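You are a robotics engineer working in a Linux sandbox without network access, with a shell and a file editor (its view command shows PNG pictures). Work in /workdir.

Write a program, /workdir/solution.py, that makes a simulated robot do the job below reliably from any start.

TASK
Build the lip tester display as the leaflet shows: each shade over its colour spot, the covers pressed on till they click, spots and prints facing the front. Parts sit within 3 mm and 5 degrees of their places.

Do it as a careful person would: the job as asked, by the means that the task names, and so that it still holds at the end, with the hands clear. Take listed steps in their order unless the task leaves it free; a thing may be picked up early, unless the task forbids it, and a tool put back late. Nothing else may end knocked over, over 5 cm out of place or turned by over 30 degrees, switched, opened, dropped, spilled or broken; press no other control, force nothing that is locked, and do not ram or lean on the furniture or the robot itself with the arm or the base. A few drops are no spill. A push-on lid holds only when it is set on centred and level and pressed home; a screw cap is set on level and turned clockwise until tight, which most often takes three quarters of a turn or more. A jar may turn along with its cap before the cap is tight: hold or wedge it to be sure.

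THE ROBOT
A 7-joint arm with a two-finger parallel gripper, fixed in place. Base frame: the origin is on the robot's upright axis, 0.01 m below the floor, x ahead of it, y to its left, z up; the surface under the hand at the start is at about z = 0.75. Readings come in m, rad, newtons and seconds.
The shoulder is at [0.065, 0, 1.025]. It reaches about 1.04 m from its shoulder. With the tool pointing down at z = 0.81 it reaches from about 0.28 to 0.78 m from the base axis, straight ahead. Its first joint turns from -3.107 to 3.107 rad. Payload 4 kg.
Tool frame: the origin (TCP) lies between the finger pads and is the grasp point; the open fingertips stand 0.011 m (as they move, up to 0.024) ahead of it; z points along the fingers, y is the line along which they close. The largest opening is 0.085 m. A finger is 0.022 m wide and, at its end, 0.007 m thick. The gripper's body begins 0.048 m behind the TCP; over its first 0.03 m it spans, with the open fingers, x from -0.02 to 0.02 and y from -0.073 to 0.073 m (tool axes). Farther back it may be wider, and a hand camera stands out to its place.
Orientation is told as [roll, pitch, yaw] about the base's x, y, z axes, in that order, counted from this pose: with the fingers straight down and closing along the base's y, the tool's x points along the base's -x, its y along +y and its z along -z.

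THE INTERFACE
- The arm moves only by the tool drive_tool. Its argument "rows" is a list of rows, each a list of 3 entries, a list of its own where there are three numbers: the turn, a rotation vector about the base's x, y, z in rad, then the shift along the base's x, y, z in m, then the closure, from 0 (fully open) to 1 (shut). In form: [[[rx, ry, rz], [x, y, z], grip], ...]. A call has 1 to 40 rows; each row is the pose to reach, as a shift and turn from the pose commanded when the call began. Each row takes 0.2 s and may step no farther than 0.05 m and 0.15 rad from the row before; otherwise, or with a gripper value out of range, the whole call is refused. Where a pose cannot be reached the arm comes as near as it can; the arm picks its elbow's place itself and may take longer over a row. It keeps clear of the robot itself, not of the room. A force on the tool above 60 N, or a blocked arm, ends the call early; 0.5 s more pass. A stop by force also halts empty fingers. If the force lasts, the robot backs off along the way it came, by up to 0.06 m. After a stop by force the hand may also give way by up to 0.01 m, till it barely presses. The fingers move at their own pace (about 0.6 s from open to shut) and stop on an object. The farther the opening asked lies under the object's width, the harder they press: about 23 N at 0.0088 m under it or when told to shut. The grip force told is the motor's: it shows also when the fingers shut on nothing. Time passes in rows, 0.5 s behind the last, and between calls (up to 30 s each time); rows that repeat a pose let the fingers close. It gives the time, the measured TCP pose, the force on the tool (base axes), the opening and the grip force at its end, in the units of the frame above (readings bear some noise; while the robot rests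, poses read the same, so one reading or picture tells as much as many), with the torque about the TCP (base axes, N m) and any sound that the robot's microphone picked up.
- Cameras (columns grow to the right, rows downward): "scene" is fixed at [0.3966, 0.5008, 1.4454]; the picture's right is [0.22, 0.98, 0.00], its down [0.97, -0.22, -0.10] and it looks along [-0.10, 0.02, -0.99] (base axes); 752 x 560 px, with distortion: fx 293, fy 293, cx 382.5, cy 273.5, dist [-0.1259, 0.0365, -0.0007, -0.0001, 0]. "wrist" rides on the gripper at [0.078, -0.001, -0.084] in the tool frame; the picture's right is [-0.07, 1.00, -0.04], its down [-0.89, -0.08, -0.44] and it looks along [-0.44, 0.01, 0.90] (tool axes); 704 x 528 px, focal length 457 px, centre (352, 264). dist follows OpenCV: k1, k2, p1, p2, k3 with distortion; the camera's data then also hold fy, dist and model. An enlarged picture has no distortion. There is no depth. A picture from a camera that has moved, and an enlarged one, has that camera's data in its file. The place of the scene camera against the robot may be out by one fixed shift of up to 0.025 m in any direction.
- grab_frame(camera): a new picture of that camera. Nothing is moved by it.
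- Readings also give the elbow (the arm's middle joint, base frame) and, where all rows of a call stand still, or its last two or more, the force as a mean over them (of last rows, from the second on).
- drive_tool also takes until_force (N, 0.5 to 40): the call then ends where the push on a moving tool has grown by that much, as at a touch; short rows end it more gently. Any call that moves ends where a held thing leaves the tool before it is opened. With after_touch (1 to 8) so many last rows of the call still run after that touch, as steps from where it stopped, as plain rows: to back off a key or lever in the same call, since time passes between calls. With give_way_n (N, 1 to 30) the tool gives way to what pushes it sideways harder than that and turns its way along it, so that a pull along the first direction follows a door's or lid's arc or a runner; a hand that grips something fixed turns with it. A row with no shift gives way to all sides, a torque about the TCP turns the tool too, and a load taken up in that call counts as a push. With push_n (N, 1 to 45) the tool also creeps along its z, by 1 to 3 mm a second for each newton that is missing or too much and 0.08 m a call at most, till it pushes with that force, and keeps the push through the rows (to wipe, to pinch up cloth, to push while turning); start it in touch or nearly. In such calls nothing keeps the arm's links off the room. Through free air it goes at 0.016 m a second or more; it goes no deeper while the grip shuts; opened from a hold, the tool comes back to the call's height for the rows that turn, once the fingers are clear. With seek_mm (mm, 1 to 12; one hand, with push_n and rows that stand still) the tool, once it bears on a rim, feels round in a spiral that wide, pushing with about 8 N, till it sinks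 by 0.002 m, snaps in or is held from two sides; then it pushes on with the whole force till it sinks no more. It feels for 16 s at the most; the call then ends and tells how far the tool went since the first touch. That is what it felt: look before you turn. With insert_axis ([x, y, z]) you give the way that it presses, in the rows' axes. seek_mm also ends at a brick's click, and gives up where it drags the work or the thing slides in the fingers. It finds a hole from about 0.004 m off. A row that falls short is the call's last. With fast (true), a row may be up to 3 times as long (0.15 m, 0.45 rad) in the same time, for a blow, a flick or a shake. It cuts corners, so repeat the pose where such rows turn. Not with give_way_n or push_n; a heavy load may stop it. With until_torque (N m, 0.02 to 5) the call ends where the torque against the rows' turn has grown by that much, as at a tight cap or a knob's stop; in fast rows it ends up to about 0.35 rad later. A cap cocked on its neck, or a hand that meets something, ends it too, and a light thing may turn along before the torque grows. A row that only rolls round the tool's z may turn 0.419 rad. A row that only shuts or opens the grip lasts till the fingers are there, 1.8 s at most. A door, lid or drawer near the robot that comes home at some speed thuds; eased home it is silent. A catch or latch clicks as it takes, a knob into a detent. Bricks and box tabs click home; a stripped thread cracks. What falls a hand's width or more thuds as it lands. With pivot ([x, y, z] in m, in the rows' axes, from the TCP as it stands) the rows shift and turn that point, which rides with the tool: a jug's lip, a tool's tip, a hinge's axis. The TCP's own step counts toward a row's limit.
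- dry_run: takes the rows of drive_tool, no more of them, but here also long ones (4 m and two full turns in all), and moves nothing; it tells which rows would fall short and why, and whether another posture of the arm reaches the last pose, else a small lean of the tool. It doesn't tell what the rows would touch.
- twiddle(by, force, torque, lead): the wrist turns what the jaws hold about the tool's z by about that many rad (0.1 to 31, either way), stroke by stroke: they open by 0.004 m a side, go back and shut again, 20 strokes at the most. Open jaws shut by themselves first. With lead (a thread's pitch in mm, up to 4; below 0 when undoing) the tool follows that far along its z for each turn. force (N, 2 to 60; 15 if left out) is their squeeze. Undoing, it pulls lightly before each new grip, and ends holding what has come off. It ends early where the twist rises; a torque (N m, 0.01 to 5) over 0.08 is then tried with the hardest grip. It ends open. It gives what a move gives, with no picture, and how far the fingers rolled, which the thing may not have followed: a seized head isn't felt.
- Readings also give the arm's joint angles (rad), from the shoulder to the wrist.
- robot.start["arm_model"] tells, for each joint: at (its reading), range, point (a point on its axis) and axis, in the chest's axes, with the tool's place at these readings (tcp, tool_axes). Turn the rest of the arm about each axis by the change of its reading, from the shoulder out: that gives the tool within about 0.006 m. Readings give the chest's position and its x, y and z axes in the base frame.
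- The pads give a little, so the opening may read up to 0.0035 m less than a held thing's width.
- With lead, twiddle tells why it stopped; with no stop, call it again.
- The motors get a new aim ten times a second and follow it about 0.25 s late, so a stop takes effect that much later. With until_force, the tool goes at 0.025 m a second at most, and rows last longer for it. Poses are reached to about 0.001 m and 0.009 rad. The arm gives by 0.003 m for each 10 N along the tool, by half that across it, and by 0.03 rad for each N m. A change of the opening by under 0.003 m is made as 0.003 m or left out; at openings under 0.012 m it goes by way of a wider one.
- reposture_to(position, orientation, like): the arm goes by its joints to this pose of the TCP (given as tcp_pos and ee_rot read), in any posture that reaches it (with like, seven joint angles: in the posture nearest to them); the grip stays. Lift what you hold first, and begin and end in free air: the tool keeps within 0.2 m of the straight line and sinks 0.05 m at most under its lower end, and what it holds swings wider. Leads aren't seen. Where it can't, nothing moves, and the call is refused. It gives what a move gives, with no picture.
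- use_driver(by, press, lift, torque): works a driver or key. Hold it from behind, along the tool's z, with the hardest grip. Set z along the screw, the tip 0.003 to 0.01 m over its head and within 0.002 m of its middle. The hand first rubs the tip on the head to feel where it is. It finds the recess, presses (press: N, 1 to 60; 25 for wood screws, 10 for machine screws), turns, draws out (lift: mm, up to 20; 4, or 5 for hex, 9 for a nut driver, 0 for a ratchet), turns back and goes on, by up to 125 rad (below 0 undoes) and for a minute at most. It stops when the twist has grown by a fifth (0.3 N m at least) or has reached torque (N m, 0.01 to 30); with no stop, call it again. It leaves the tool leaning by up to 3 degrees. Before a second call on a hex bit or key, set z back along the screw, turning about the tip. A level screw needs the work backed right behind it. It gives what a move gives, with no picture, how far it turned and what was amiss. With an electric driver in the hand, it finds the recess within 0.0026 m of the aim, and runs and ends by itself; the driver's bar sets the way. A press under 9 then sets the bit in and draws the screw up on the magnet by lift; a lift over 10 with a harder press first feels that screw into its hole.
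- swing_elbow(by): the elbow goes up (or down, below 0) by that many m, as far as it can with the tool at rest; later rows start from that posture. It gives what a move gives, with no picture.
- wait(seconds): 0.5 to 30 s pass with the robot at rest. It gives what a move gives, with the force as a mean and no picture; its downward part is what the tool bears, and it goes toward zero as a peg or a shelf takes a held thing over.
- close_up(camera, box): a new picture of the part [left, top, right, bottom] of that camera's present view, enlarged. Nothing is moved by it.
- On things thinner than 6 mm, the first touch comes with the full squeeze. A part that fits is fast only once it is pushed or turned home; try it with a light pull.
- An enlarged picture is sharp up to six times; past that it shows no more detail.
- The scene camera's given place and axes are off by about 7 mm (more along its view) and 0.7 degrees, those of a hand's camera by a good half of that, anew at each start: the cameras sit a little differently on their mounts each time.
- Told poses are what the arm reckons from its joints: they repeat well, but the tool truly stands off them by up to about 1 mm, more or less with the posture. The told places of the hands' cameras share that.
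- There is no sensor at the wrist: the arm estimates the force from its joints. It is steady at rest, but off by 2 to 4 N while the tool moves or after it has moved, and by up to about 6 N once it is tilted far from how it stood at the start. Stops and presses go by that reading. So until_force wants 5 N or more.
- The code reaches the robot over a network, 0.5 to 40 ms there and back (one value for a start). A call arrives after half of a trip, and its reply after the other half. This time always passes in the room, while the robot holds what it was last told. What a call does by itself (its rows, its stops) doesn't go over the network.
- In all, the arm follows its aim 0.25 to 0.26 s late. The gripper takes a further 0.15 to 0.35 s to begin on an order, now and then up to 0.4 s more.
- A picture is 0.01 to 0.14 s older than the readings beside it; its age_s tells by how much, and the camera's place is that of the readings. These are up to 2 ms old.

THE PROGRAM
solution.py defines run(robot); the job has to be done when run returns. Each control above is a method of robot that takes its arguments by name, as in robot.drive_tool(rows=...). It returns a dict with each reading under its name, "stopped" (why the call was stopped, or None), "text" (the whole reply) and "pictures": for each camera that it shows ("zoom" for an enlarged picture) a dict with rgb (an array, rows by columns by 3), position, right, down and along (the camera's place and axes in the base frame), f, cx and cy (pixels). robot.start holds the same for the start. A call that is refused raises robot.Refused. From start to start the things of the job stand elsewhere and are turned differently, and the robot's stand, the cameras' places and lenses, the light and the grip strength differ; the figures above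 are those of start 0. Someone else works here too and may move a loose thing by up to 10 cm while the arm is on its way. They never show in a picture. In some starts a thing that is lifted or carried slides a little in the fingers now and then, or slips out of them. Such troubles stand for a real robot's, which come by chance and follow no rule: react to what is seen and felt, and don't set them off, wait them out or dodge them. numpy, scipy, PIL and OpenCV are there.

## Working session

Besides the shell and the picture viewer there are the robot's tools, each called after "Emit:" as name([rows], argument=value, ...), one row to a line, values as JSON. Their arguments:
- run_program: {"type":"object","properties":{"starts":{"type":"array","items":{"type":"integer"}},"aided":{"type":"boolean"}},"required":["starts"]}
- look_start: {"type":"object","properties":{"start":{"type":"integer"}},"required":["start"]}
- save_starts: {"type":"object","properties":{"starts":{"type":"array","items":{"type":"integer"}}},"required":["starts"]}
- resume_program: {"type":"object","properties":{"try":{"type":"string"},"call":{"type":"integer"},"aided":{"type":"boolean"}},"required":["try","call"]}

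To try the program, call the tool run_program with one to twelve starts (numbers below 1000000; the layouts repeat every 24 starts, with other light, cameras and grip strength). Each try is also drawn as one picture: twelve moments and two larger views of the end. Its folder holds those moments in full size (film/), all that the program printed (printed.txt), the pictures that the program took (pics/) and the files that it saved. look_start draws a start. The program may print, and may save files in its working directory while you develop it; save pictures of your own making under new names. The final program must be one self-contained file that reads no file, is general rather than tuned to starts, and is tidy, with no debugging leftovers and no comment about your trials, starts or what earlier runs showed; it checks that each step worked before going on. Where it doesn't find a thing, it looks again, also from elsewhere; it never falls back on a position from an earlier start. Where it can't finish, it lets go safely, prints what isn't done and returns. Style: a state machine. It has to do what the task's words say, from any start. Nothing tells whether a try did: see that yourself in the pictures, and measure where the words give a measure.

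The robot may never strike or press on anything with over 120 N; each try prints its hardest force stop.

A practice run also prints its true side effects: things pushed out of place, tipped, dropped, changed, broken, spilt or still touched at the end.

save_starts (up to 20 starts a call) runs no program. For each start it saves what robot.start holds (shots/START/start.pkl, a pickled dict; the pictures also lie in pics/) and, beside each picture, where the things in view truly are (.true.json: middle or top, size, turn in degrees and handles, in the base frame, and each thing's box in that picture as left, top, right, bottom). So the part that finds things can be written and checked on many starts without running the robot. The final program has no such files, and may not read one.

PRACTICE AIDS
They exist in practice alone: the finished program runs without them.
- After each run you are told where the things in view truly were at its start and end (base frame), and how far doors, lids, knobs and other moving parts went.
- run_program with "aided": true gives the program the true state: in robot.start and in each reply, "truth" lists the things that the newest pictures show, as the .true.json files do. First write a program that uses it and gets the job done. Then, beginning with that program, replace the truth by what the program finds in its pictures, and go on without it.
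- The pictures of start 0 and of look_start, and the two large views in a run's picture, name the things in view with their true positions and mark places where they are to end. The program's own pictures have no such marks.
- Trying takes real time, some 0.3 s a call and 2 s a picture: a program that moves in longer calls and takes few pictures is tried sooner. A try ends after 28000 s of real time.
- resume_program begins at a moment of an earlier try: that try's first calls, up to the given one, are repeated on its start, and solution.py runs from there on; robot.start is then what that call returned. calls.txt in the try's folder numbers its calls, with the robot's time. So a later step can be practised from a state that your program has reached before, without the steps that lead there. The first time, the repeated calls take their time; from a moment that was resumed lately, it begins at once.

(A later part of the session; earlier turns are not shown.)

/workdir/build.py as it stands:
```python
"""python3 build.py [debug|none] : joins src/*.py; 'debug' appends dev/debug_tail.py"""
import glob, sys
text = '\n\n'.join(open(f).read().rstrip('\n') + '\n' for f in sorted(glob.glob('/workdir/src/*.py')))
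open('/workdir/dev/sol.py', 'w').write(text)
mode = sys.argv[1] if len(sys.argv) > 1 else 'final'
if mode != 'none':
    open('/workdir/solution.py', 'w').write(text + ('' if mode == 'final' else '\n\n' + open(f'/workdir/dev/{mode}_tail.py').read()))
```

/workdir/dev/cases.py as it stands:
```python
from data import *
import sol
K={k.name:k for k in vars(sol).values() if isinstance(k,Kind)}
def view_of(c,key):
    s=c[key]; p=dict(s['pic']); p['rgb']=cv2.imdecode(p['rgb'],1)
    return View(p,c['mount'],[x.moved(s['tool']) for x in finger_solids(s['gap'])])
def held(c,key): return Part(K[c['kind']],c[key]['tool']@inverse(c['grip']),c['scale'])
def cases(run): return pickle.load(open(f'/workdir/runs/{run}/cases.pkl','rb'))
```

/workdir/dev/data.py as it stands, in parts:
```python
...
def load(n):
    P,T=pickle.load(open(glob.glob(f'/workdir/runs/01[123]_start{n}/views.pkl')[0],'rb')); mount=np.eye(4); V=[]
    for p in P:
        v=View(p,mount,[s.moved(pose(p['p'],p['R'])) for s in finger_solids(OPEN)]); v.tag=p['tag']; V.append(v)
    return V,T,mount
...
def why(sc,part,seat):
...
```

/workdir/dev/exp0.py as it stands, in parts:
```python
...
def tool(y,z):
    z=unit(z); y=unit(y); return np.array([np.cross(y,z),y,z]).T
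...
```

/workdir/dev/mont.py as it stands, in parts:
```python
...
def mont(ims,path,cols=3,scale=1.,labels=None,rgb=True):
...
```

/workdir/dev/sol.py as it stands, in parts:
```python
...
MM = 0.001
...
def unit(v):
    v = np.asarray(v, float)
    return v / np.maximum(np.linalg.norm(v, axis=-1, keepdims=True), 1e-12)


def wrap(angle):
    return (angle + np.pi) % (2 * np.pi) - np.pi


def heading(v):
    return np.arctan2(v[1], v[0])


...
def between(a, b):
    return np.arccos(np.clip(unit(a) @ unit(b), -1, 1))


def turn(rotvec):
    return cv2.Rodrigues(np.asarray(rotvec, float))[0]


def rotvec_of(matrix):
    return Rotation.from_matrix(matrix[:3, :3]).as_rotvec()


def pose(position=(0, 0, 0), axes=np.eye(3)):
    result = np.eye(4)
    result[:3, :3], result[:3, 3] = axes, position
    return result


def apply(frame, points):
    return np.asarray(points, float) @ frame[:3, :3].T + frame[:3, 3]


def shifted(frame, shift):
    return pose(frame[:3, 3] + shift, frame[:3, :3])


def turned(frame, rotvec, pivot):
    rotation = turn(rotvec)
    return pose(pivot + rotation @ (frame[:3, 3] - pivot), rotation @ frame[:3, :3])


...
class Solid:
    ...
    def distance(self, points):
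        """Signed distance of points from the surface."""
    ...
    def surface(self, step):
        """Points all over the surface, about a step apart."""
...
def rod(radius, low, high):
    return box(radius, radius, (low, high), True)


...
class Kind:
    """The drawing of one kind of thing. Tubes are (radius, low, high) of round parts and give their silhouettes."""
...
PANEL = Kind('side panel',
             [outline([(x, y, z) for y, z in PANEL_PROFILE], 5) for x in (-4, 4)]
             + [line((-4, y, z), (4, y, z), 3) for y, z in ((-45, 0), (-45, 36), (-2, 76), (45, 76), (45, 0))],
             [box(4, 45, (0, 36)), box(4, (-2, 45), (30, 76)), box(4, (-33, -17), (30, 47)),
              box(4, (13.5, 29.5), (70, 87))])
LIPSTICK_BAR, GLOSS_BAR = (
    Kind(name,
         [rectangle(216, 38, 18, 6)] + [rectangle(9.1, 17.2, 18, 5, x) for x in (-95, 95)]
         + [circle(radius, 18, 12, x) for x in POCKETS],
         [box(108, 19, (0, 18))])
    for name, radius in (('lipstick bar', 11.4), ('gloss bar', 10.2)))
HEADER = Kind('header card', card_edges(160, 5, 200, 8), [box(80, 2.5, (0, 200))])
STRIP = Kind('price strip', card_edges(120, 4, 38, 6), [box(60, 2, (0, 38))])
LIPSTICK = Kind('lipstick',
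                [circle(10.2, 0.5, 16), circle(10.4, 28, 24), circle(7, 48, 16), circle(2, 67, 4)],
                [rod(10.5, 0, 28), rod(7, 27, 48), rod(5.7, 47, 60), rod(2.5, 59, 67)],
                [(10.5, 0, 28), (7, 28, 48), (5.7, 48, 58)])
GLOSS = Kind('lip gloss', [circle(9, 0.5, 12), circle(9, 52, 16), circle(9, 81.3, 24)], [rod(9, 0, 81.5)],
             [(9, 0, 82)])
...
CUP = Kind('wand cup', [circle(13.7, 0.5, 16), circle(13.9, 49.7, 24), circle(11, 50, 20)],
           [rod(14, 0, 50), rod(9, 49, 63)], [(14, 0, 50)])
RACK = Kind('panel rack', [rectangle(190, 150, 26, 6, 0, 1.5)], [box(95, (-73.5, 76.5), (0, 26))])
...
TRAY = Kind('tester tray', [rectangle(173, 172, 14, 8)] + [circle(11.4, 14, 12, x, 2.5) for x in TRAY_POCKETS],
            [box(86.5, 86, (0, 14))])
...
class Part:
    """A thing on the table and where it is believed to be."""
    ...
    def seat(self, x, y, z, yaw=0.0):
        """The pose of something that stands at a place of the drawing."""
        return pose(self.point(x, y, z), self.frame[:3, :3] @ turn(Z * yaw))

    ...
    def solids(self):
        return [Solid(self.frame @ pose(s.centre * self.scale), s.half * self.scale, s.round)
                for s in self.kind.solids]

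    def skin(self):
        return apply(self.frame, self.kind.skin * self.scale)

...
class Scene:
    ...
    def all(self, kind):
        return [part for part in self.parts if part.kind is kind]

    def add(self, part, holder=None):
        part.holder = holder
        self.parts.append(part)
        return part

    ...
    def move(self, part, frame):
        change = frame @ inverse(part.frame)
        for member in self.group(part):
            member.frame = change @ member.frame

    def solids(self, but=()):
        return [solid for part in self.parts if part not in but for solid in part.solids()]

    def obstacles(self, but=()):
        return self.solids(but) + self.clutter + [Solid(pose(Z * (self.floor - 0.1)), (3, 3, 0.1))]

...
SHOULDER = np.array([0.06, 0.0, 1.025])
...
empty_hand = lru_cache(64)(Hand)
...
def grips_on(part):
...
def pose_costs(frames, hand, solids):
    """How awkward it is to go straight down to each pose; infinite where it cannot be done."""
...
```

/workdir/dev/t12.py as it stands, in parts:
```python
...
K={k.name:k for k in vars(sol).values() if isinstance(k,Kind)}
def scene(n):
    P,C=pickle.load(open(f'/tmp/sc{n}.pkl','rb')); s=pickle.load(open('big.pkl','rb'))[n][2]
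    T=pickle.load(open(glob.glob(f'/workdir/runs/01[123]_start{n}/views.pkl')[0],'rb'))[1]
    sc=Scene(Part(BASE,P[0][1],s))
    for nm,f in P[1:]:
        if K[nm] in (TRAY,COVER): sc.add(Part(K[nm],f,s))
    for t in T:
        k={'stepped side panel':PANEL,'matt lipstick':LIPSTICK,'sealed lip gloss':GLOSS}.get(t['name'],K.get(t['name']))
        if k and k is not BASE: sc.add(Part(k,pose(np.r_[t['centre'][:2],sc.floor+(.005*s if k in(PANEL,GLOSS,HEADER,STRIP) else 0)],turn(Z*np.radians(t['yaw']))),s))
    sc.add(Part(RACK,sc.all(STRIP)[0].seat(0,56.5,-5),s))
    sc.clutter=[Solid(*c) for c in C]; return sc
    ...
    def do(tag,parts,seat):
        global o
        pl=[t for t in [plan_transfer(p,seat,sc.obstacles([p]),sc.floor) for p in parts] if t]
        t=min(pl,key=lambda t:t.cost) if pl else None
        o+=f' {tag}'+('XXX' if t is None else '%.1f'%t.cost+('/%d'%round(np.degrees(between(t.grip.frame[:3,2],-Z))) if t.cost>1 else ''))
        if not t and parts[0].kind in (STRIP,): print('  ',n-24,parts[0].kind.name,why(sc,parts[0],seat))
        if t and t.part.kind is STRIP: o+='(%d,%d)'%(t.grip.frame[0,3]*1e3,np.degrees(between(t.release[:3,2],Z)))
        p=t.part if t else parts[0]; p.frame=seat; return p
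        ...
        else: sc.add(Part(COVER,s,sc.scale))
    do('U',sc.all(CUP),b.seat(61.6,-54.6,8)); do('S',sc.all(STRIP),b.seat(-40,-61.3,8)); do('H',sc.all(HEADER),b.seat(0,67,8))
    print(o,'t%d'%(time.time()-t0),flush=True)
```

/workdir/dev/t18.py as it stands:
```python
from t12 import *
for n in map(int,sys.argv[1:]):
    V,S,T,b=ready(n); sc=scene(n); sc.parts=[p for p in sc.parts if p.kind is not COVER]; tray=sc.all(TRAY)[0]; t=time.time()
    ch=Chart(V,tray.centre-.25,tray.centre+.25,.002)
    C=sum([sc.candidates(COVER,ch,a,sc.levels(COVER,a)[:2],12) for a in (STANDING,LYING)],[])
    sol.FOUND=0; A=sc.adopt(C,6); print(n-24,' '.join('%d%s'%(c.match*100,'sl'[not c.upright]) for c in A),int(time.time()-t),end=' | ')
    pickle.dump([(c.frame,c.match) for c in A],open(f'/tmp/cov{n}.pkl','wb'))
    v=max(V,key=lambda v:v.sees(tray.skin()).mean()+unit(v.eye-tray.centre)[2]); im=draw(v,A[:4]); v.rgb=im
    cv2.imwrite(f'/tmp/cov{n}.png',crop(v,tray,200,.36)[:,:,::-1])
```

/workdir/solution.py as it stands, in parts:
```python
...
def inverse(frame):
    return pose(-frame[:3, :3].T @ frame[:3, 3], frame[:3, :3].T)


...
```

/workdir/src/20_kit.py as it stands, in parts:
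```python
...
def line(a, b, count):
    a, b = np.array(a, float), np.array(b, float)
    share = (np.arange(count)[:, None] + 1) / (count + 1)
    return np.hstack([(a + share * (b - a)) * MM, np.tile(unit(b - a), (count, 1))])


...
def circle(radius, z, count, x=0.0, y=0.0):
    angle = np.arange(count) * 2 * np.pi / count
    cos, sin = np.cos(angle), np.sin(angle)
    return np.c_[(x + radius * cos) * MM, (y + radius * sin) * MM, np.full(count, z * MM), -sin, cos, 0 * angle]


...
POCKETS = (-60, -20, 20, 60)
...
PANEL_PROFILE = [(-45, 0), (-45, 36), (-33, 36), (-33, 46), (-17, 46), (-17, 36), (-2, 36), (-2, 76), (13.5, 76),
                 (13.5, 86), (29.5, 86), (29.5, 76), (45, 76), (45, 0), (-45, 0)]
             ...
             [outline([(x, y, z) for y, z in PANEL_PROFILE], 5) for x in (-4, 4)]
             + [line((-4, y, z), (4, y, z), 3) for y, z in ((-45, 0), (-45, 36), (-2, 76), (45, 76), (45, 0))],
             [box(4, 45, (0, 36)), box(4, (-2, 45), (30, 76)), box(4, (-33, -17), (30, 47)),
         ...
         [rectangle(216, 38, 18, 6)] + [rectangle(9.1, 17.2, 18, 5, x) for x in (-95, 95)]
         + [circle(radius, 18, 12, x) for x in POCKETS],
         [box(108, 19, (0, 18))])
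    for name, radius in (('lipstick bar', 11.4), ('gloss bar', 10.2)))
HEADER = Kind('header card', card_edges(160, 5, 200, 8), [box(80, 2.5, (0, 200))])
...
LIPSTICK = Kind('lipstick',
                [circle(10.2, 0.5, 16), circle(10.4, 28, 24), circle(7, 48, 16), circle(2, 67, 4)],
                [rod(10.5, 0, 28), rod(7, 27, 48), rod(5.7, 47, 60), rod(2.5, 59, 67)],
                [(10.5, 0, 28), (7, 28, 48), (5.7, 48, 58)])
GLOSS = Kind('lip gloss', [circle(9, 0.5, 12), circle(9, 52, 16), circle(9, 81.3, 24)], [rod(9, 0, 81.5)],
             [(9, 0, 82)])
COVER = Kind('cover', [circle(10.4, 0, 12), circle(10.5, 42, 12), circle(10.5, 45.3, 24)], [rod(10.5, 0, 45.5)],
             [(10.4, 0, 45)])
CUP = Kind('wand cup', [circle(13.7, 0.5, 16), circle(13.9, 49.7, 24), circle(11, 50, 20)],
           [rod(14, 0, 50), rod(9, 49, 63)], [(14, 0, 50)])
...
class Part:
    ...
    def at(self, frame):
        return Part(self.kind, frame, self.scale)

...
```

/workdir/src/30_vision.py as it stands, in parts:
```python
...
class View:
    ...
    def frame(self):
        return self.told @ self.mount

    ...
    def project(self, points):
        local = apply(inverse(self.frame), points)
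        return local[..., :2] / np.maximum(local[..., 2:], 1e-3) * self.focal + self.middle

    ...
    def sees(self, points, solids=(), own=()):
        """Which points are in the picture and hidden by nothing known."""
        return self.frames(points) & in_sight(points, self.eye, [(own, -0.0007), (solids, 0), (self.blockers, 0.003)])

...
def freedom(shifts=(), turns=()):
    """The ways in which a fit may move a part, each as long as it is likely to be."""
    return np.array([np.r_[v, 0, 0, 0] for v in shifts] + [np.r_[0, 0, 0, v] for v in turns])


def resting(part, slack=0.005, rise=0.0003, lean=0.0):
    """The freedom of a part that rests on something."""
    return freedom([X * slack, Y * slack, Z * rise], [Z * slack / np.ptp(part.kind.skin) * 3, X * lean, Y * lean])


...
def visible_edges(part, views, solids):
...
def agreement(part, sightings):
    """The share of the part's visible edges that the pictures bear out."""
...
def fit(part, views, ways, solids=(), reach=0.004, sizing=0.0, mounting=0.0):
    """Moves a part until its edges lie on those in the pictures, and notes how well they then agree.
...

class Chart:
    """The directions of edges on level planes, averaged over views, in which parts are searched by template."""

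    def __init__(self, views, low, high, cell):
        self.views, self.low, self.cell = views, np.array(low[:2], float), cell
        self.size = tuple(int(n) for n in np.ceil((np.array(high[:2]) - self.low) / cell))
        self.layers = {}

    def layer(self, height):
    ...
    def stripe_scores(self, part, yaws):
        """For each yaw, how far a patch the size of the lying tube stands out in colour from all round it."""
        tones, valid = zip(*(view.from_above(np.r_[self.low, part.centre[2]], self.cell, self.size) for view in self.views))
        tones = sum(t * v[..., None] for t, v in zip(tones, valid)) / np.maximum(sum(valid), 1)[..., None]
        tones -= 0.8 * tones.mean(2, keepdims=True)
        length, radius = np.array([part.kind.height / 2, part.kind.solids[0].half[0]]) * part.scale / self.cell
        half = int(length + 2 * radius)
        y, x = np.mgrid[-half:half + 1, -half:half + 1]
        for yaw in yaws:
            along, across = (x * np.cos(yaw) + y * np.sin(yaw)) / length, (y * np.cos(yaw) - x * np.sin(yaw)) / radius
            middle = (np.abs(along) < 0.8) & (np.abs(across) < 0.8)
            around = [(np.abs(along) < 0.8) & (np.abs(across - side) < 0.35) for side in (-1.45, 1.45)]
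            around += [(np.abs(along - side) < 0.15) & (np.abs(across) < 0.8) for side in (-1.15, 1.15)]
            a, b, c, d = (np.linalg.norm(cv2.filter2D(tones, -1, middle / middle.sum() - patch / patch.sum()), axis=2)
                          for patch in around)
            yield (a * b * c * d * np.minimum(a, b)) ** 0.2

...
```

View /tmp/p.png

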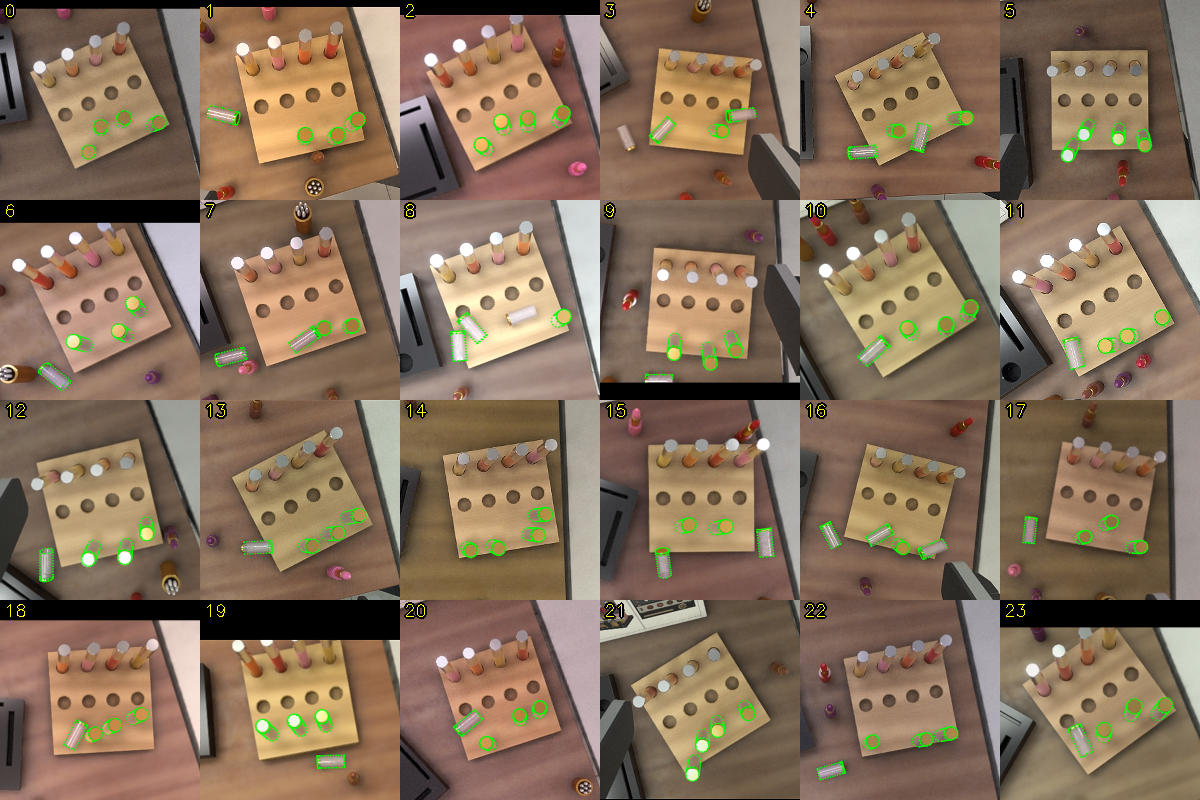

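```bash
cd /workdir && python3 - <<'EOF'
p='src/30_vision.py'; s=open(p).read()
s=s.replace("""        y, x = np.mgrid[-half:half + 1, -half:half + 1]
""","""        y, x = np.mgrid[-half:half + 1, -half:half + 1]
        covered = cv2.erode(np.minimum(sum(valid), 1), np.ones((half, half)))
""").replace("yield (a * b * c * d * np.minimum(a, b)) ** 0.2","yield covered * (a * b * c * d * np.minimum(a, b)) ** 0.2")
s=s.replace("""            a, b, c, d = (np.linalg.norm(cv2.filter2D(tones, -1, middle / middle.sum() - patch / patch.sum()), axis=2)
                          for patch in around)
            yield covered * (a * b * c * d * np.minimum(a, b)) ** 0.2""","""            steps = np.array([cv2.filter2D(tones, -1, middle / middle.sum() - patch / patch.sum()) for patch in around])
            steps = np.einsum('nijk,ijk->nij', steps, PALER if part.kind is COVER else unit(steps.sum(0)))
            yield covered * (steps[:2].min(0) + steps.min(0))""")
s=s.replace("steps = np.einsum('nijk,ijk->nij', steps, PALER if part.kind is COVER else unit(steps.sum(0)))","steps = (steps * (BLUISH if part.kind is COVER else unit(steps.sum(0)))).sum(3)")
s=s.replace("class Chart:","BLUISH = unit([-0.4, -0.3, 1])\n\n\nclass Chart:")
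open(p,'w').write(s)
p='src/20_kit.py'; s=open(p).read()
s=s.replace("[circle(10.4, 0, 12), circle(10.5, 42, 12), circle(10.5, 45.3, 24)]","[circle(10.4, 0, 32), circle(10.5, 42, 16), circle(10.5, 45.3, 24)]")
s=s.replace("[circle(9, 0.5, 12), circle(9, 52, 16), circle(9, 81.3, 24)]","[circle(9, 0.5, 24), circle(9, 52, 16), circle(9, 81.3, 24)]").replace("circle(13.7, 0.5, 16)","circle(13.7, 0.5, 28)").replace("circle(10.2, 0.5, 16)","circle(10.2, 0.5, 24)")
open(p,'w').write(s)
EOF
python3 build.py none; cd dev; export OMP_NUM_THREADS=1; python3 t16.py | cut -c1-110
python3 t18.py $(seq 24 35) > /tmp/a & python3 t18.py $(seq 36 47) > /tmp/b; wait; cat /tmp/a /tmp/b; echo
cat > t19.py <<'EOF'
from cases import *
def fit_held(part,view,tool,wide):
    ways=freedom(tool[:3,:3].T*[[.002],[.0005],[.002]],[tool[:3,1]*.06,tool[:3,0]*.005,tool[:3,2]*.005])
    pad=apply(tool,[0,0,.01]); out=[]
    for ang in (np.arange(-4,5)*.15 if wide else [0]):
        for sag in ((0,.005,.01) if wide else [0]):
            p=part.at(shifted(turned(part.frame,tool[:3,1]*ang,pad),-Z*sag))
            fit(p,[view],ways); fit(p,[view],ways,reach=.002)
            n=sum(len(x[1]) for x in visible_edges(p,[view],()))
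            out.append(((p.match-.3)*n**.5,p,n,ang,sag))
    return sorted(out,key=lambda o:-o[0])
for run in sys.argv[1:]:
    o=run[4:]
    for c in cases(run):
        t0,t1=c['closed']['tool'],c['now']['tool']
        a=fit_held(held(c,'closed'),view_of(c,'closed'),t0,False)[0][1]
        b=fit_held(a.at(t1@inverse(t0)@a.frame),view_of(c,'now'),t1,True)[0][1]
        A,B=inverse(t0)@a.frame,inverse(t1)@b.frame
        o+=' |%s %d/%d %.0f,%.0f,%.0f°'%(c['kind'][-3:],a.match*100,b.match*100,*((B-A)[[0,2],3]*1e3),np.degrees(rotvec_of(B@inverse(A))[1]))
    print(o)
EOF
python3 t19.py 017_start{18,3,13,14}
```

```text
017_start13 3 0.002 74s(53,-56,37) 67s(13,-67,37) 65s(-30,-67,37) 58s(0,176,23) 50l(-103,-29,21) 41l(-4,-108,2
017_start13 14 0.002 69s(-30,-67,37) 65s(53,-56,37) 65s(13,-67,37) 61l(-105,-31,19) 54s(-165,11,23) 48s(-4,-13
017_start3 3 0.002 77s(-29,48,35) 65l(-66,18,23) 62l(62,58,23) 54l(123,78,9) 47l(35,241,24) 43s(-55,1,21) 4
017_start3 14 0.002 71s(-29,48,35) 60l(-66,18,23) 57l(62,58,23) 49l(123,78,9) 37s(20,-148,21) 31s(-55,1,21) 6
017_start18 3 0.002 74s(-50,36,36) 73s(-9,50,36) 66s(20,62,36) 48s(113,175,46) 47l(49,61,25) 38s(-56,2,22) 3
017_start18 14 0.002 67s(20,61,36) 66s(-50,36,36) 65s(-9,50,36) 56l(47,58,25) 45s(124,184,22) 26s(47,57,46) 6
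0 72s 66s 64s 64s 43l 30s 4 | 1 71s 70s 66s 61l 41s 31s 4 | 2 63s 60s 59s 55s 29l 27s 3 | 3 67s 62l 61l 50l 33s 32s 4 | 4 71s 68s 65l 55l 29s 27s 4 | 5 72s 62s 60s 59s 28s 27s 3 | 6 62s 61l 58s 53s 37s 30s 3 | 7 72s 70s 66l 57l 27s 26s 4 | 8 64s 61l 55l 40l 31s 29l 4 | 9 68s 64l 64s 62s 32s 29s 4 | 10 59s 59s 56s 35l 30s 29l 4 | 11 74s 71s 62s 57l 29s 28s 4 | 12 57l 56s 55s 52s 34s 33s 4 | 13 74s 68s 64s 41l 38s 31s 4 | 14 71s 70s 70s 69s 29s 26s 3 | 15 70l 61s 58l 56s 28s 27s 4 | 16 65s 60l 44l 42l 36s 33s 4 | 17 62s 58s 55l 54s 30s 27s 4 | 18 64s 64s 63s 52l 30s 26s 3 | 19 67s 60s 51s 47l 35s 33s 4 | 20 66s 65s 62s 49l 30s 29s 4 | 21 69s 63s 60s 60s 29s 25s 3 | 22 67s 63l 60s 50s 37s 30s 4 | 23 64s 63s 57s 53l 27s 27s 4 | 
start18 |nel 86/91 14,9,11° |nel 65/88 -0,-0,-2° |bar 94/93 1,-0,-0° |bar 90/94 -1,-2,-1° |ick 83/85 -0,-0,0° |ick 85/82 -0,0,-0° |ick 78/83 -1,1,0° |ick 78/82 -2,3,-0° |oss 84/90 1,1,1° |oss 85/87 1,-0,1° |oss 83/87 1,1,1° |oss 86/87 1,1,2° |ver 86/82 2,1,5° |ver 74/85 1,0,1° |ver 78/86 4,-0,6° |ver 83/85 18,21,36° |ver 78/87 -1,-1,6° |cup 84/86 -0,1,0° |cup 84/87 -3,4,0°
start3 |nel 90/93 2,2,2° |nel 76/94 1,-0,0° |bar 95/95 0,-0,0° |bar 95/95 0,1,2° |ick 74/86 1,-1,2° |ick 76/83 1,-0,3° |ick 74/76 1,0,3° |ick 79/83 1,-1,1° |oss 82/82 2,0,2° |oss 82/90 2,0,2° |oss 85/85 2,0,1° |oss 78/87 2,1,2°
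start13 |nel 91/94 -2,0,-1° |nel 65/81 -1,-0,-1° |bar 94/94 1,0,0° |bar 93/92 0,-0,1° |ick 80/83 -1,1,1° |ick 75/84 -1,2,1° |ick 80/83 -1,3,1° |ick 73/85 -1,2,0° |oss 85/87 1,0,1° |oss 88/84 1,0,1° |oss 88/88 2,-0,1° |oss 81/90 2,-0,1°
start14 |nel 86/93 6,-3,2° |nel 68/94 -1,0,-2° |bar 93/95 0,-0,-0° |bar 93/93 1,1,2°
```

```bash
cd /workdir/dev && cat > t20.py <<'EOF'
from cases import *
ims=[]
for run,idx in (('017_start18',(0,1,2,4,8,17)),('017_start14',(0,1))):
    C=cases(run)
    for i in idx:
        c=C[i]; v=view_of(c,'now'); im=v.rgb.copy(); p=held(c,'now')
        for _,pts,d in visible_edges(p,[v],()):
            for u in v.project(apply(p.frame,pts*p.scale)): cv2.circle(im,(int(u[0]*16),int(u[1]*16)),16,(0,255,0),-1,cv2.LINE_AA,4)
        x=int(v.project(p.centre)[0]); ims.append(im[60:,x-75:x+75])
mont(ims,'/tmp/p.png',8)
EOF
python3 t20.py
```

```text
(no output)
```

View /tmp/p.png

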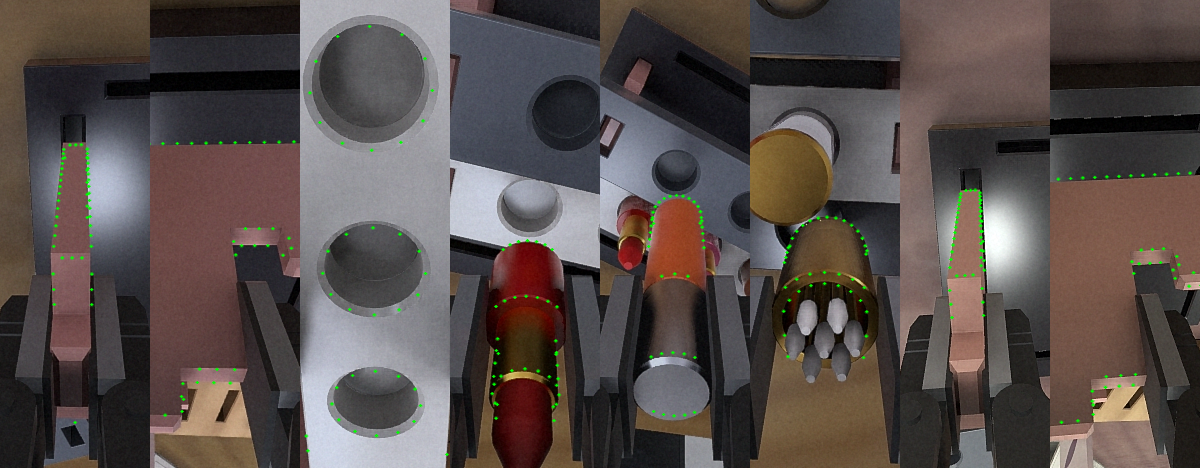

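```bash
cd /workdir/dev && cat > t21.py <<'EOF'
from cases import *
ims=[]
for run in ('017_start18','017_start3','017_start13'):
  C=cases(run)
  for i in (2,3):
    c=C[i]; v=view_of(c,'now'); p=held(c,'now'); fit(p,[v],resting(p,.001,.001,.01),reach=.002); s=p.scale; R=[]
    for r in np.arange(8.5,13,.5):
        h=Part(Kind('h',[circle(r,0,40)],[rod(1,-2,-1)]),max([p.seat(x,0,18) for x in (-60,60)],key=lambda f:f[:3,3]@c['now']['tool'][:3,0]),s)
        for k in range(2): fit(h,[v],freedom([X*.001,Y*.001]),reach=.001,sizing=.05)
        R.append(round(r*h.scale/s,1).item())
    print(c['kind'],R)
EOF
python3 t21.py
```

```text
lipstick bar [9.6, 9.6, 10.3, 10.9, 10.9, 10.9, 10.9, 11.7, 12.7]
gloss bar [8.1, 9.4, 9.4, 10.1, 10.1, 10.2, 11.1, 11.1, 11.1]
lipstick bar [8.4, 8.8, 10.2, 10.9, 10.9, 10.9, 10.9, 11.6, 12.7]
gloss bar [9.5, 9.5, 9.5, 10.1, 10.1, 10.1, 11.2, 11.2, 11.2]
lipstick bar [8.5, 8.6, 9.7, 10.9, 10.9, 10.9, 10.9, 12.6, 12.6]
gloss bar [9.4, 9.4, 9.4, 9.4, 10.5, 11.2, 11.2, 11.2, 11.2]
```

```bash
cd /workdir && python3 - <<'EOF'
p='src/20_kit.py'; s=open(p).read()
s=s.replace("""         + [circle(radius, 18, 12, x) for x in POCKETS],""","""         + [circle(radius + chamfer, z, 12, x) for x in POCKETS for chamfer, z in ((0, 17.4), (1.7, 18))],""")
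s=s.replace("(('lipstick bar', 11.4), ('gloss bar', 10.2))","(('lipstick bar', 10.9), ('gloss bar', 9.4))")
s=s.replace("""[line((-4, y, z), (4, y, z), 3) for y, z in ((-45, 0), (-45, 36), (-2, 76), (45, 76), (45, 0))]""","""[line((-4, y, z), (4, y, z), 3 if z else 6) for y, z in PANEL_PROFILE[1:]]""")
open(p,'w').write(s)
p='src/30_vision.py'; s=open(p).read()
s=s.replace("(solids, 0), (self.blockers, 0.003)])","(solids, 0), (self.blockers, 0.0007)])")
s=s.replace('''BLUISH = unit''','''def fit_held(part, view, tool):
    """The part as the view shows it in the fingers, where it may have sagged, or swung about their pads."""
    pad, axis = apply(tool, Z * 0.012), tool[:3, 1]

    def support(trial):
        crosswise = [(view, points[keep], directions[keep]) for _, points, directions in visible_edges(trial, [view], ())
                     for keep in [np.abs(directions @ trial.frame[:3, :3].T @ axis) > 0.5] if keep.any()]
        return (agreement(trial, crosswise) - 0.3) * sum(len(points) for _, points, _ in crosswise) ** 0.5

    def settled(angle, sag, slack):
        trial = part.at(shifted(turned(part.frame, axis * angle, pad), -Z * sag))
        ways = np.vstack([freedom([Z * slack, tool[:3, 0] * 0.0005, axis * 0.0005]),
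                          np.r_[np.cross(axis, trial.centre - pad), axis] * 20 * slack])
        return fit(trial, [view], ways, reach=max(0.0015, slack))

    firm = settled(0, 0, 0.0001)
    loose = max((settled(angle, sag, 0.003) for angle in np.arange(-5, 6) * 0.14 for sag in (-0.004, 0, 0.004, 0.008)), key=support)
    return firm, loose, support(firm), support(loose)


BLUISH = unit''')
open(p,'w').write(s)
EOF
python3 build.py none; cd dev; export OMP_NUM_THREADS=1; cat > t19.py <<'EOF'
from cases import *
sag,ang=map(float,sys.argv[1:3])
for run in sys.argv[3:]:
    o=run[4:]; t=time.time()
    for c in cases(run):
        t1=c['now']['tool']; p=held(c,'now')
        a,b,sa,sb=fit_held(p.at(turned(shifted(p.frame,Z*sag*MM),t1[:3,1]*np.radians(ang),apply(t1,Z*.012))),view_of(c,'now'),t1)
        o+=' |%s %d %d/%d %.0f,%.0f'%(c['kind'][-3:],a.match*100,sa*10,sb*10,np.linalg.norm((b.frame-p.frame)[:2,3])*1e3,(b.frame-p.frame)[2,3]*1e3)
    print(o,int(time.time()-t))
EOF
python3 t19.py 0 0 017_start{18,3,13,14} > /tmp/a & python3 t19.py 4 0 017_start18 > /tmp/b;  python3 t19.py 0 5 017_start18 >> /tmp/b; wait; cat /tmp/a /tmp/b
```

```text
start18 |nel 94 24/24 1,-1 |nel 86 42/42 1,-0 |bar 92 35/39 0,-1 |bar 93 42/43 1,-0 |ick 87 23/24 0,-0 |ick 88 24/25 0,0 |ick 86 24/24 1,1 |ick 87 28/28 1,-0 |oss 88 28/30 1,1 |oss 88 29/30 1,-0 |oss 89 28/30 1,1 |oss 89 28/30 1,1 |ver 88 29/31 1,1 |ver 88 29/31 0,0 |ver 89 32/33 0,1 |ver 41 9/25 12,7 |ver 89 33/33 1,-0 |cup 88 27/27 0,-0 |cup 90 27/27 1,-0 5
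start3 |nel 93 30/32 0,1 |nel 90 39/41 0,-0 |bar 88 37/46 1,1 |bar 95 47/50 1,1 |ick 71 15/20 2,1 |ick 78 20/20 1,1 |ick 71 14/17 1,1 |ick 84 23/23 0,-1 |oss 82 25/25 0,1 |oss 85 25/28 0,-0 |oss 84 25/25 1,0 |oss 80 22/25 0,0 3
start13 |nel 93 34/34 1,-0 |nel 78 35/38 1,-0 |bar 92 44/46 1,-0 |bar 93 38/42 1,0 |ick 80 23/23 1,2 |ick 82 25/26 0,-0 |ick 86 26/27 1,-2 |ick 87 25/26 1,1 |oss 88 27/28 1,0 |oss 78 22/25 1,0 |oss 84 27/28 0,2 |oss 85 26/29 1,0 3
start14 |nel 85 15/28 0,1 |nel 88 43/43 1,1 |bar 94 41/41 0,1 |bar 95 43/45 0,1 1
start18 |nel 65 -10/24 1,-1 |nel 39 -7/42 1,-0 |bar 55 10/39 1,-0 |bar 74 19/42 1,-0 |ick 68 16/24 0,1 |ick 71 14/26 0,-2 |ick 66 10/25 0,-2 |ick 66 9/28 1,1 |oss 73 18/30 1,1 |oss 75 19/30 0,1 |oss 66 15/30 1,1 |oss 60 6/30 1,0 |ver 68 18/31 1,1 |ver 64 13/31 0,0 |ver 69 16/33 0,1 |ver 56 21/28 19,18 |ver 44 4/35 3,-0 |cup 67 11/28 1,-0 |cup 74 15/27 0,0 5
start18 |nel 73 0/24 1,-2 |nel 61 14/42 1,0 |bar 70 17/35 1,-0 |bar 78 24/42 1,-0 |ick 79 15/23 0,1 |ick 74 11/25 0,-0 |ick 81 15/23 1,0 |ick 73 13/28 0,-1 |oss 65 16/30 1,1 |oss 64 17/31 1,1 |oss 65 19/30 1,1 |oss 65 18/29 0,-1 |ver 69 20/30 1,1 |ver 66 18/31 0,0 |ver 65 18/33 0,0 |ver 43 7/25 12,8 |ver 68 20/33 0,0 |cup 73 19/29 0,-0 |cup 65 14/28 1,-4 5
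```

```bash
cd /workdir && python3 - <<'EOF'
p='src/30_vision.py'; s=open(p).read()
s=s.replace("tool[:3, 0] * 0.0005, axis","tool[:3, 0] * (0.0005 + 0.006 * abs(angle)), axis")
s=s.replace("    return firm, loose, support(firm), support(loose)\n","    return firm if support(firm) > 0.75 * support(loose) or loose.match < 0.55 else loose\n")
open(p,'w').write(s)
p='dev/t12.py'; s=open(p).read()
s=s.replace("        if K[nm] in (TRAY,COVER): sc.add(Part(K[nm],f,s))\n","        if K[nm] in (TRAY,): sc.add(Part(K[nm],f,s))\n    for f,m in pickle.load(open(f'/tmp/cov{n}.pkl','rb'))[:4]: sc.add(Part(COVER,f,s))\n")
s=s.replace("        if not t and parts[0].kind in (STRIP,): print('  ',n-24,parts[0].kind.name,why(sc,parts[0],seat))\n","")
s=s.replace("o+=f' {tag}'+('XXX' if t is None else '%.1f'%t.cost+('/%d'%round(np.degrees(between(t.grip.frame[:3,2],-Z))) if t.cost>1 else ''))","o+=f' {tag}'*bool(tag)+(' XXX' if t is None else (' %.1f'%t.cost+'/%d'%round(np.degrees(between(t.grip.frame[:3,2],-Z)))) if t.cost>1.5 else '')")
s=s.replace("""do('U',sc.all(CUP),b.seat(61.6,-54.6,8)); do('S',sc.all(STRIP),b.seat(-40,-61.3,8)); do('H',sc.all(HEADER),b.seat(0,67,8))
""","""do('U',sc.all(CUP),b.seat(62,-55,8))
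    G=[sc.all(k)[0] for k in (RACK,STRIP,HEADER)]; F=[g.frame for g in G]
    F[0]=G[0].frame=pose((F[1]+F[2])[:3,3]/2-Z*.005,turn(Z*(heading((F[2]-F[1])[:3,3])-np.pi/2)))
    o+=' (r%.2f a%d)'%(np.linalg.norm((F[2][:3,3]-SHOULDER)[:2]),np.degrees(wrap(heading(F[0][:3,1])-heading(F[0][:3,3]-SHOULDER))))
    for d in (0,.04,.07,.1,.13,.16):
        for g,f in zip(G,F): g.frame=shifted(f,-d*F[0][:3,1])
        o+=' [%d'%(d*100); k=len(o); do('S',sc.all(STRIP),b.seat(-40,-61.3,8)); do('H',sc.all(HEADER),b.seat(0,67,8)); o+=']'
        if min(s.distance(G[0].skin()).min() for s in b.solids()+sc.clutter)<.003: o+='hit'
        if o.endswith(('H]','H]hit')) or (d>=.04 and 'XXX' not in o[k:]): break
""")
open(p,'w').write(s)
EOF
python3 build.py none; cd dev; export OMP_NUM_THREADS=1; python3 t12.py $(seq 24 35) > /tmp/a & python3 t12.py $(seq 36 47) > /tmp/b; wait; cat /tmp/a /tmp/b
```

```text
0 P P B L G C U (r0.78 a-28) [0 S 2.3/0(-61,0) H 2.8/56] [4 S 1.5/5(-57,0) H 1.6/40] t11
1 P P B L G C U (r0.81 a-35) [0 S(23,10) H XXX] [4 S(1,10) H XXX] [7 S(1,10) H XXX] [10 S(1,10) H XXX] [13 S(1,10) H XXX] [16 S(1,10) H] t10
2 P P B L G C U (r0.80 a-30) [0 S(1,10) H 3.4/56] [4 S(0,10) H 1.9/48] t8
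3 P P B L G C 1.6/64 1.8/75 U (r0.67 a-27) [0 S(0,10) H] t12
4 P P 2.3/16 B L G C 2.4/75 U (r0.78 a-21) [0 S(0,10) H XXX] [4 S(0,10) H 2.7/40] t8
5 P P B L G C U (r0.84 a-32) [0 S(23,10) H XXX] [4 S(20,10) H XXX] [7 S(20,10) H XXX] [10 S(20,10) H XXX] [13 S(20,10) H XXX] [16 S(20,10) H 1.9/5] t12
6 P P B L G C 2.2/75 U (r0.86 a-11) [0 S XXX H XXX] [4 S(22,10) H XXX] [7 S(0,10) H XXX] [10 S(0,10) H XXX]hit [13 S(0,10) H XXX]hit [16 S(21,10) H XXX]hit t13
7 P P B L G C XXX U (r0.76 a-42) [0 S(0,10) H 3.1/32] [4 S(0,10) H 2.1/24] t11
8 P P B L G C XXX U (r0.77 a-26) [0 S(0,10) H XXX] [4 S(0,10) H 2.5/32] t10
9 P XXX P B L G C 1.6/64 U (r0.81 a-37) [0 S(22,10) H 2.6/48] [4 S(20,10) H] t11
10 P P B L G C U (r0.76 a-26) [0 S(0,10) H 3.9/40] [4 S(0,10) H] t8
11 P P B L G C U (r0.73 a-33) [0 S(0,10) H] t9
12 P P 1.6/32 B L G C U (r0.80 a-14) [0 S(0,10) H XXX] [4 S(0,10) H XXX] [7 S(0,10) H XXX] [10 S(0,10) H 1.6/24] t9
13 P P B L G C U (r0.75 a-32) [0 S(0,10) H 1.6/32] [4 S(0,10) H] t9
14 P P B L G C U (r0.73 a-62) [0 S(0,10) H] t8
15 P P B L G C XXX U (r0.65 a-49) [0 S(0,10) H] t8
16 P P B L G C 1.7/75 2.4/75 U (r0.78 a-40) [0 S(21,10) H 1.8/40] [4 S(0,10) H] t12
17 P P B L G C U (r0.75 a-58) [0 S(18,10) H XXX] [4 S(0,10) H 2.1/10] t10
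18 P P B L G C U (r0.68 a-47) [0 S(0,10) H] t9
19 P P XXX B L G C U XXX (r0.89 a-9) [0 S XXX H XXX] [4 S XXX H XXX] [7 S XXX H XXX] [10 S XXX H XXX]hit [13 S 2.3/16(-41,0) H XXX]hit [16 S 1.9/24(-43,0) H XXX] t9
20 P P B L G C U (r0.70 a-66) [0 S(19,10) H] t9
21 P P XXX B L G C U (r0.74 a-4) [0 S(0,10) H XXX] [4 S(0,10) H XXX] [7 S(0,10) H] t8
22 P P B L G C 2.0/48 U (r0.73 a-28) [0 S(0,10) H] t8
23 P P B L G C U (r0.66 a-40) [0 S(0,10) H] t7
```

```bash
cd /workdir/dev; export OMP_NUM_THREADS=1; cat > t22.py <<'EOF'
from t12 import *
def built(n):
    sc=scene(n); b=sc.base
    for p,x in zip(sc.all(PANEL),(-95,95)): p.frame=b.seat(x,10,8); p.holder=b
    w,g=sc.all(LIPSTICK_BAR)[0],sc.all(GLOSS_BAR)[0]; w.frame=b.seat(0,-15,44); g.frame=b.seat(0,31.5,84); w.holder=g.holder=b
    for k,bar,z in((LIPSTICK,w,5),(GLOSS,g,5),(COVER,w,33)):
        for p,x in zip(sc.all(k),POCKETS): p.frame=bar.seat(x,0,z); p.holder=bar
    sc.all(CUP)[0].frame=b.seat(62,-55,8); sc.all(CUP)[0].holder=b
    r,s,h=[sc.all(k)[0] for k in (RACK,STRIP,HEADER)]; s.holder=h.holder=r
    r.frame=pose((s.frame+h.frame)[:3,3]/2-Z*.005,turn(Z*(heading((h.frame-s.frame)[:3,3])-np.pi/2)))
    return sc,r,s,h
def tilts(part,frame,solids):
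    G=list(grips_on(part)); c=pose_costs(np.array([frame@g.frame for g in G]),empty_hand(G[0].width+.006),solids)
    t=[round(np.degrees(np.arcsin(g.frame[0,2]))) for g,k in zip(G,c) if np.isfinite(k)]
    return f'{min(t)}..{max(t)}' if t else '-'
if __name__=='__main__':
  for n in (1,4,5,6,8,12,17,19,21):
    sc,r,s,h=built(n+24); b=sc.base; f=r.frame
    o=f'{n} seat '+tilts(h,b.seat(0,67,8),sc.obstacles([h]))+' pick'
    for d in (0,.04,.08,.12,.16):
        sc.move(r,shifted(f,-d*f[:3,1])); o+=' '+tilts(h,h.frame,sc.obstacles([h]))
    for a in (-.4,.4):
      o+=f' | turn {a}'
      for d in (0,.04,.08):
        sc.move(r,shifted(turned(f,Z*a,f[:3,3]),-d*f[:3,1])); o+=' '+tilts(h,h.frame,sc.obstacles([h]))
    print(o)
  ims=[]
  for n in (1,5,6,12,19,21):
    sc,r,s,h=built(n+24); im=np.full((380,380,3),255,np.uint8)
    for so in sc.clutter+sc.solids():
        P=so.surface(.02); P=P[P[:,2]>sc.floor-.001]
        for Q,col in ((P,(0,0,0)),(P[P[:,2]<sc.floor+.04],(255,0,0))):
            if len(Q): cv2.polylines(im,[cv2.convexHull(np.c_[60+Q[:,0]*300,310-Q[:,1]*300*.999].astype(np.int32))],True,col)
    cv2.circle(im,(78,310),4,(0,0,255),-1); cv2.circle(im,(78,310),int(.69*300),(0,0,255)); ims.append(im)
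  mont(ims,'/tmp/p.png',3,labels=(1,5,6,12,19,21))
EOF
python3 t22.py
```

```text
1 seat -48..16 pick 48..64 32..64 24..64 10..64 0..64 | turn -0.4 24..64 16..64 5..64 | turn 0.4 - - -
4 seat -24..40 pick - 40..64 16..64 -5..64 -24..64 | turn -0.4 24..64 10..64 0..64 | turn 0.4 - - -
5 seat -40..16 pick - 40..64 24..64 16..64 0..64 | turn -0.4 32..64 16..64 10..64 | turn 0.4 - - -
6 seat -64..24 pick - - - - 32..64 | turn -0.4 - 48..64 32..64 | turn 0.4 - - -
8 seat -64..56 pick 48..64 24..64 5..64 -10..64 -16..64 | turn -0.4 16..64 5..64 -5..64 | turn 0.4 - - -
12 seat -32..40 pick - - 40..64 5..64 -24..64 | turn -0.4 32..64 24..64 5..64 | turn 0.4 - - -
17 seat -40..16 pick 10..64 5..64 0..56 -5..56 -5..56 | turn -0.4 5..48 0..48 -5..48 | turn 0.4 24..64 16..64 10..64
19 seat -16..64 pick - - - - - | turn -0.4 - - 48..64 | turn 0.4 - - -
21 seat -16..48 pick - 56..64 -64..64 -64..64 -56..64 | turn -0.4 24..64 0..64 -16..64 | turn 0.4 -64..-48 -64..-10 -56..24
```

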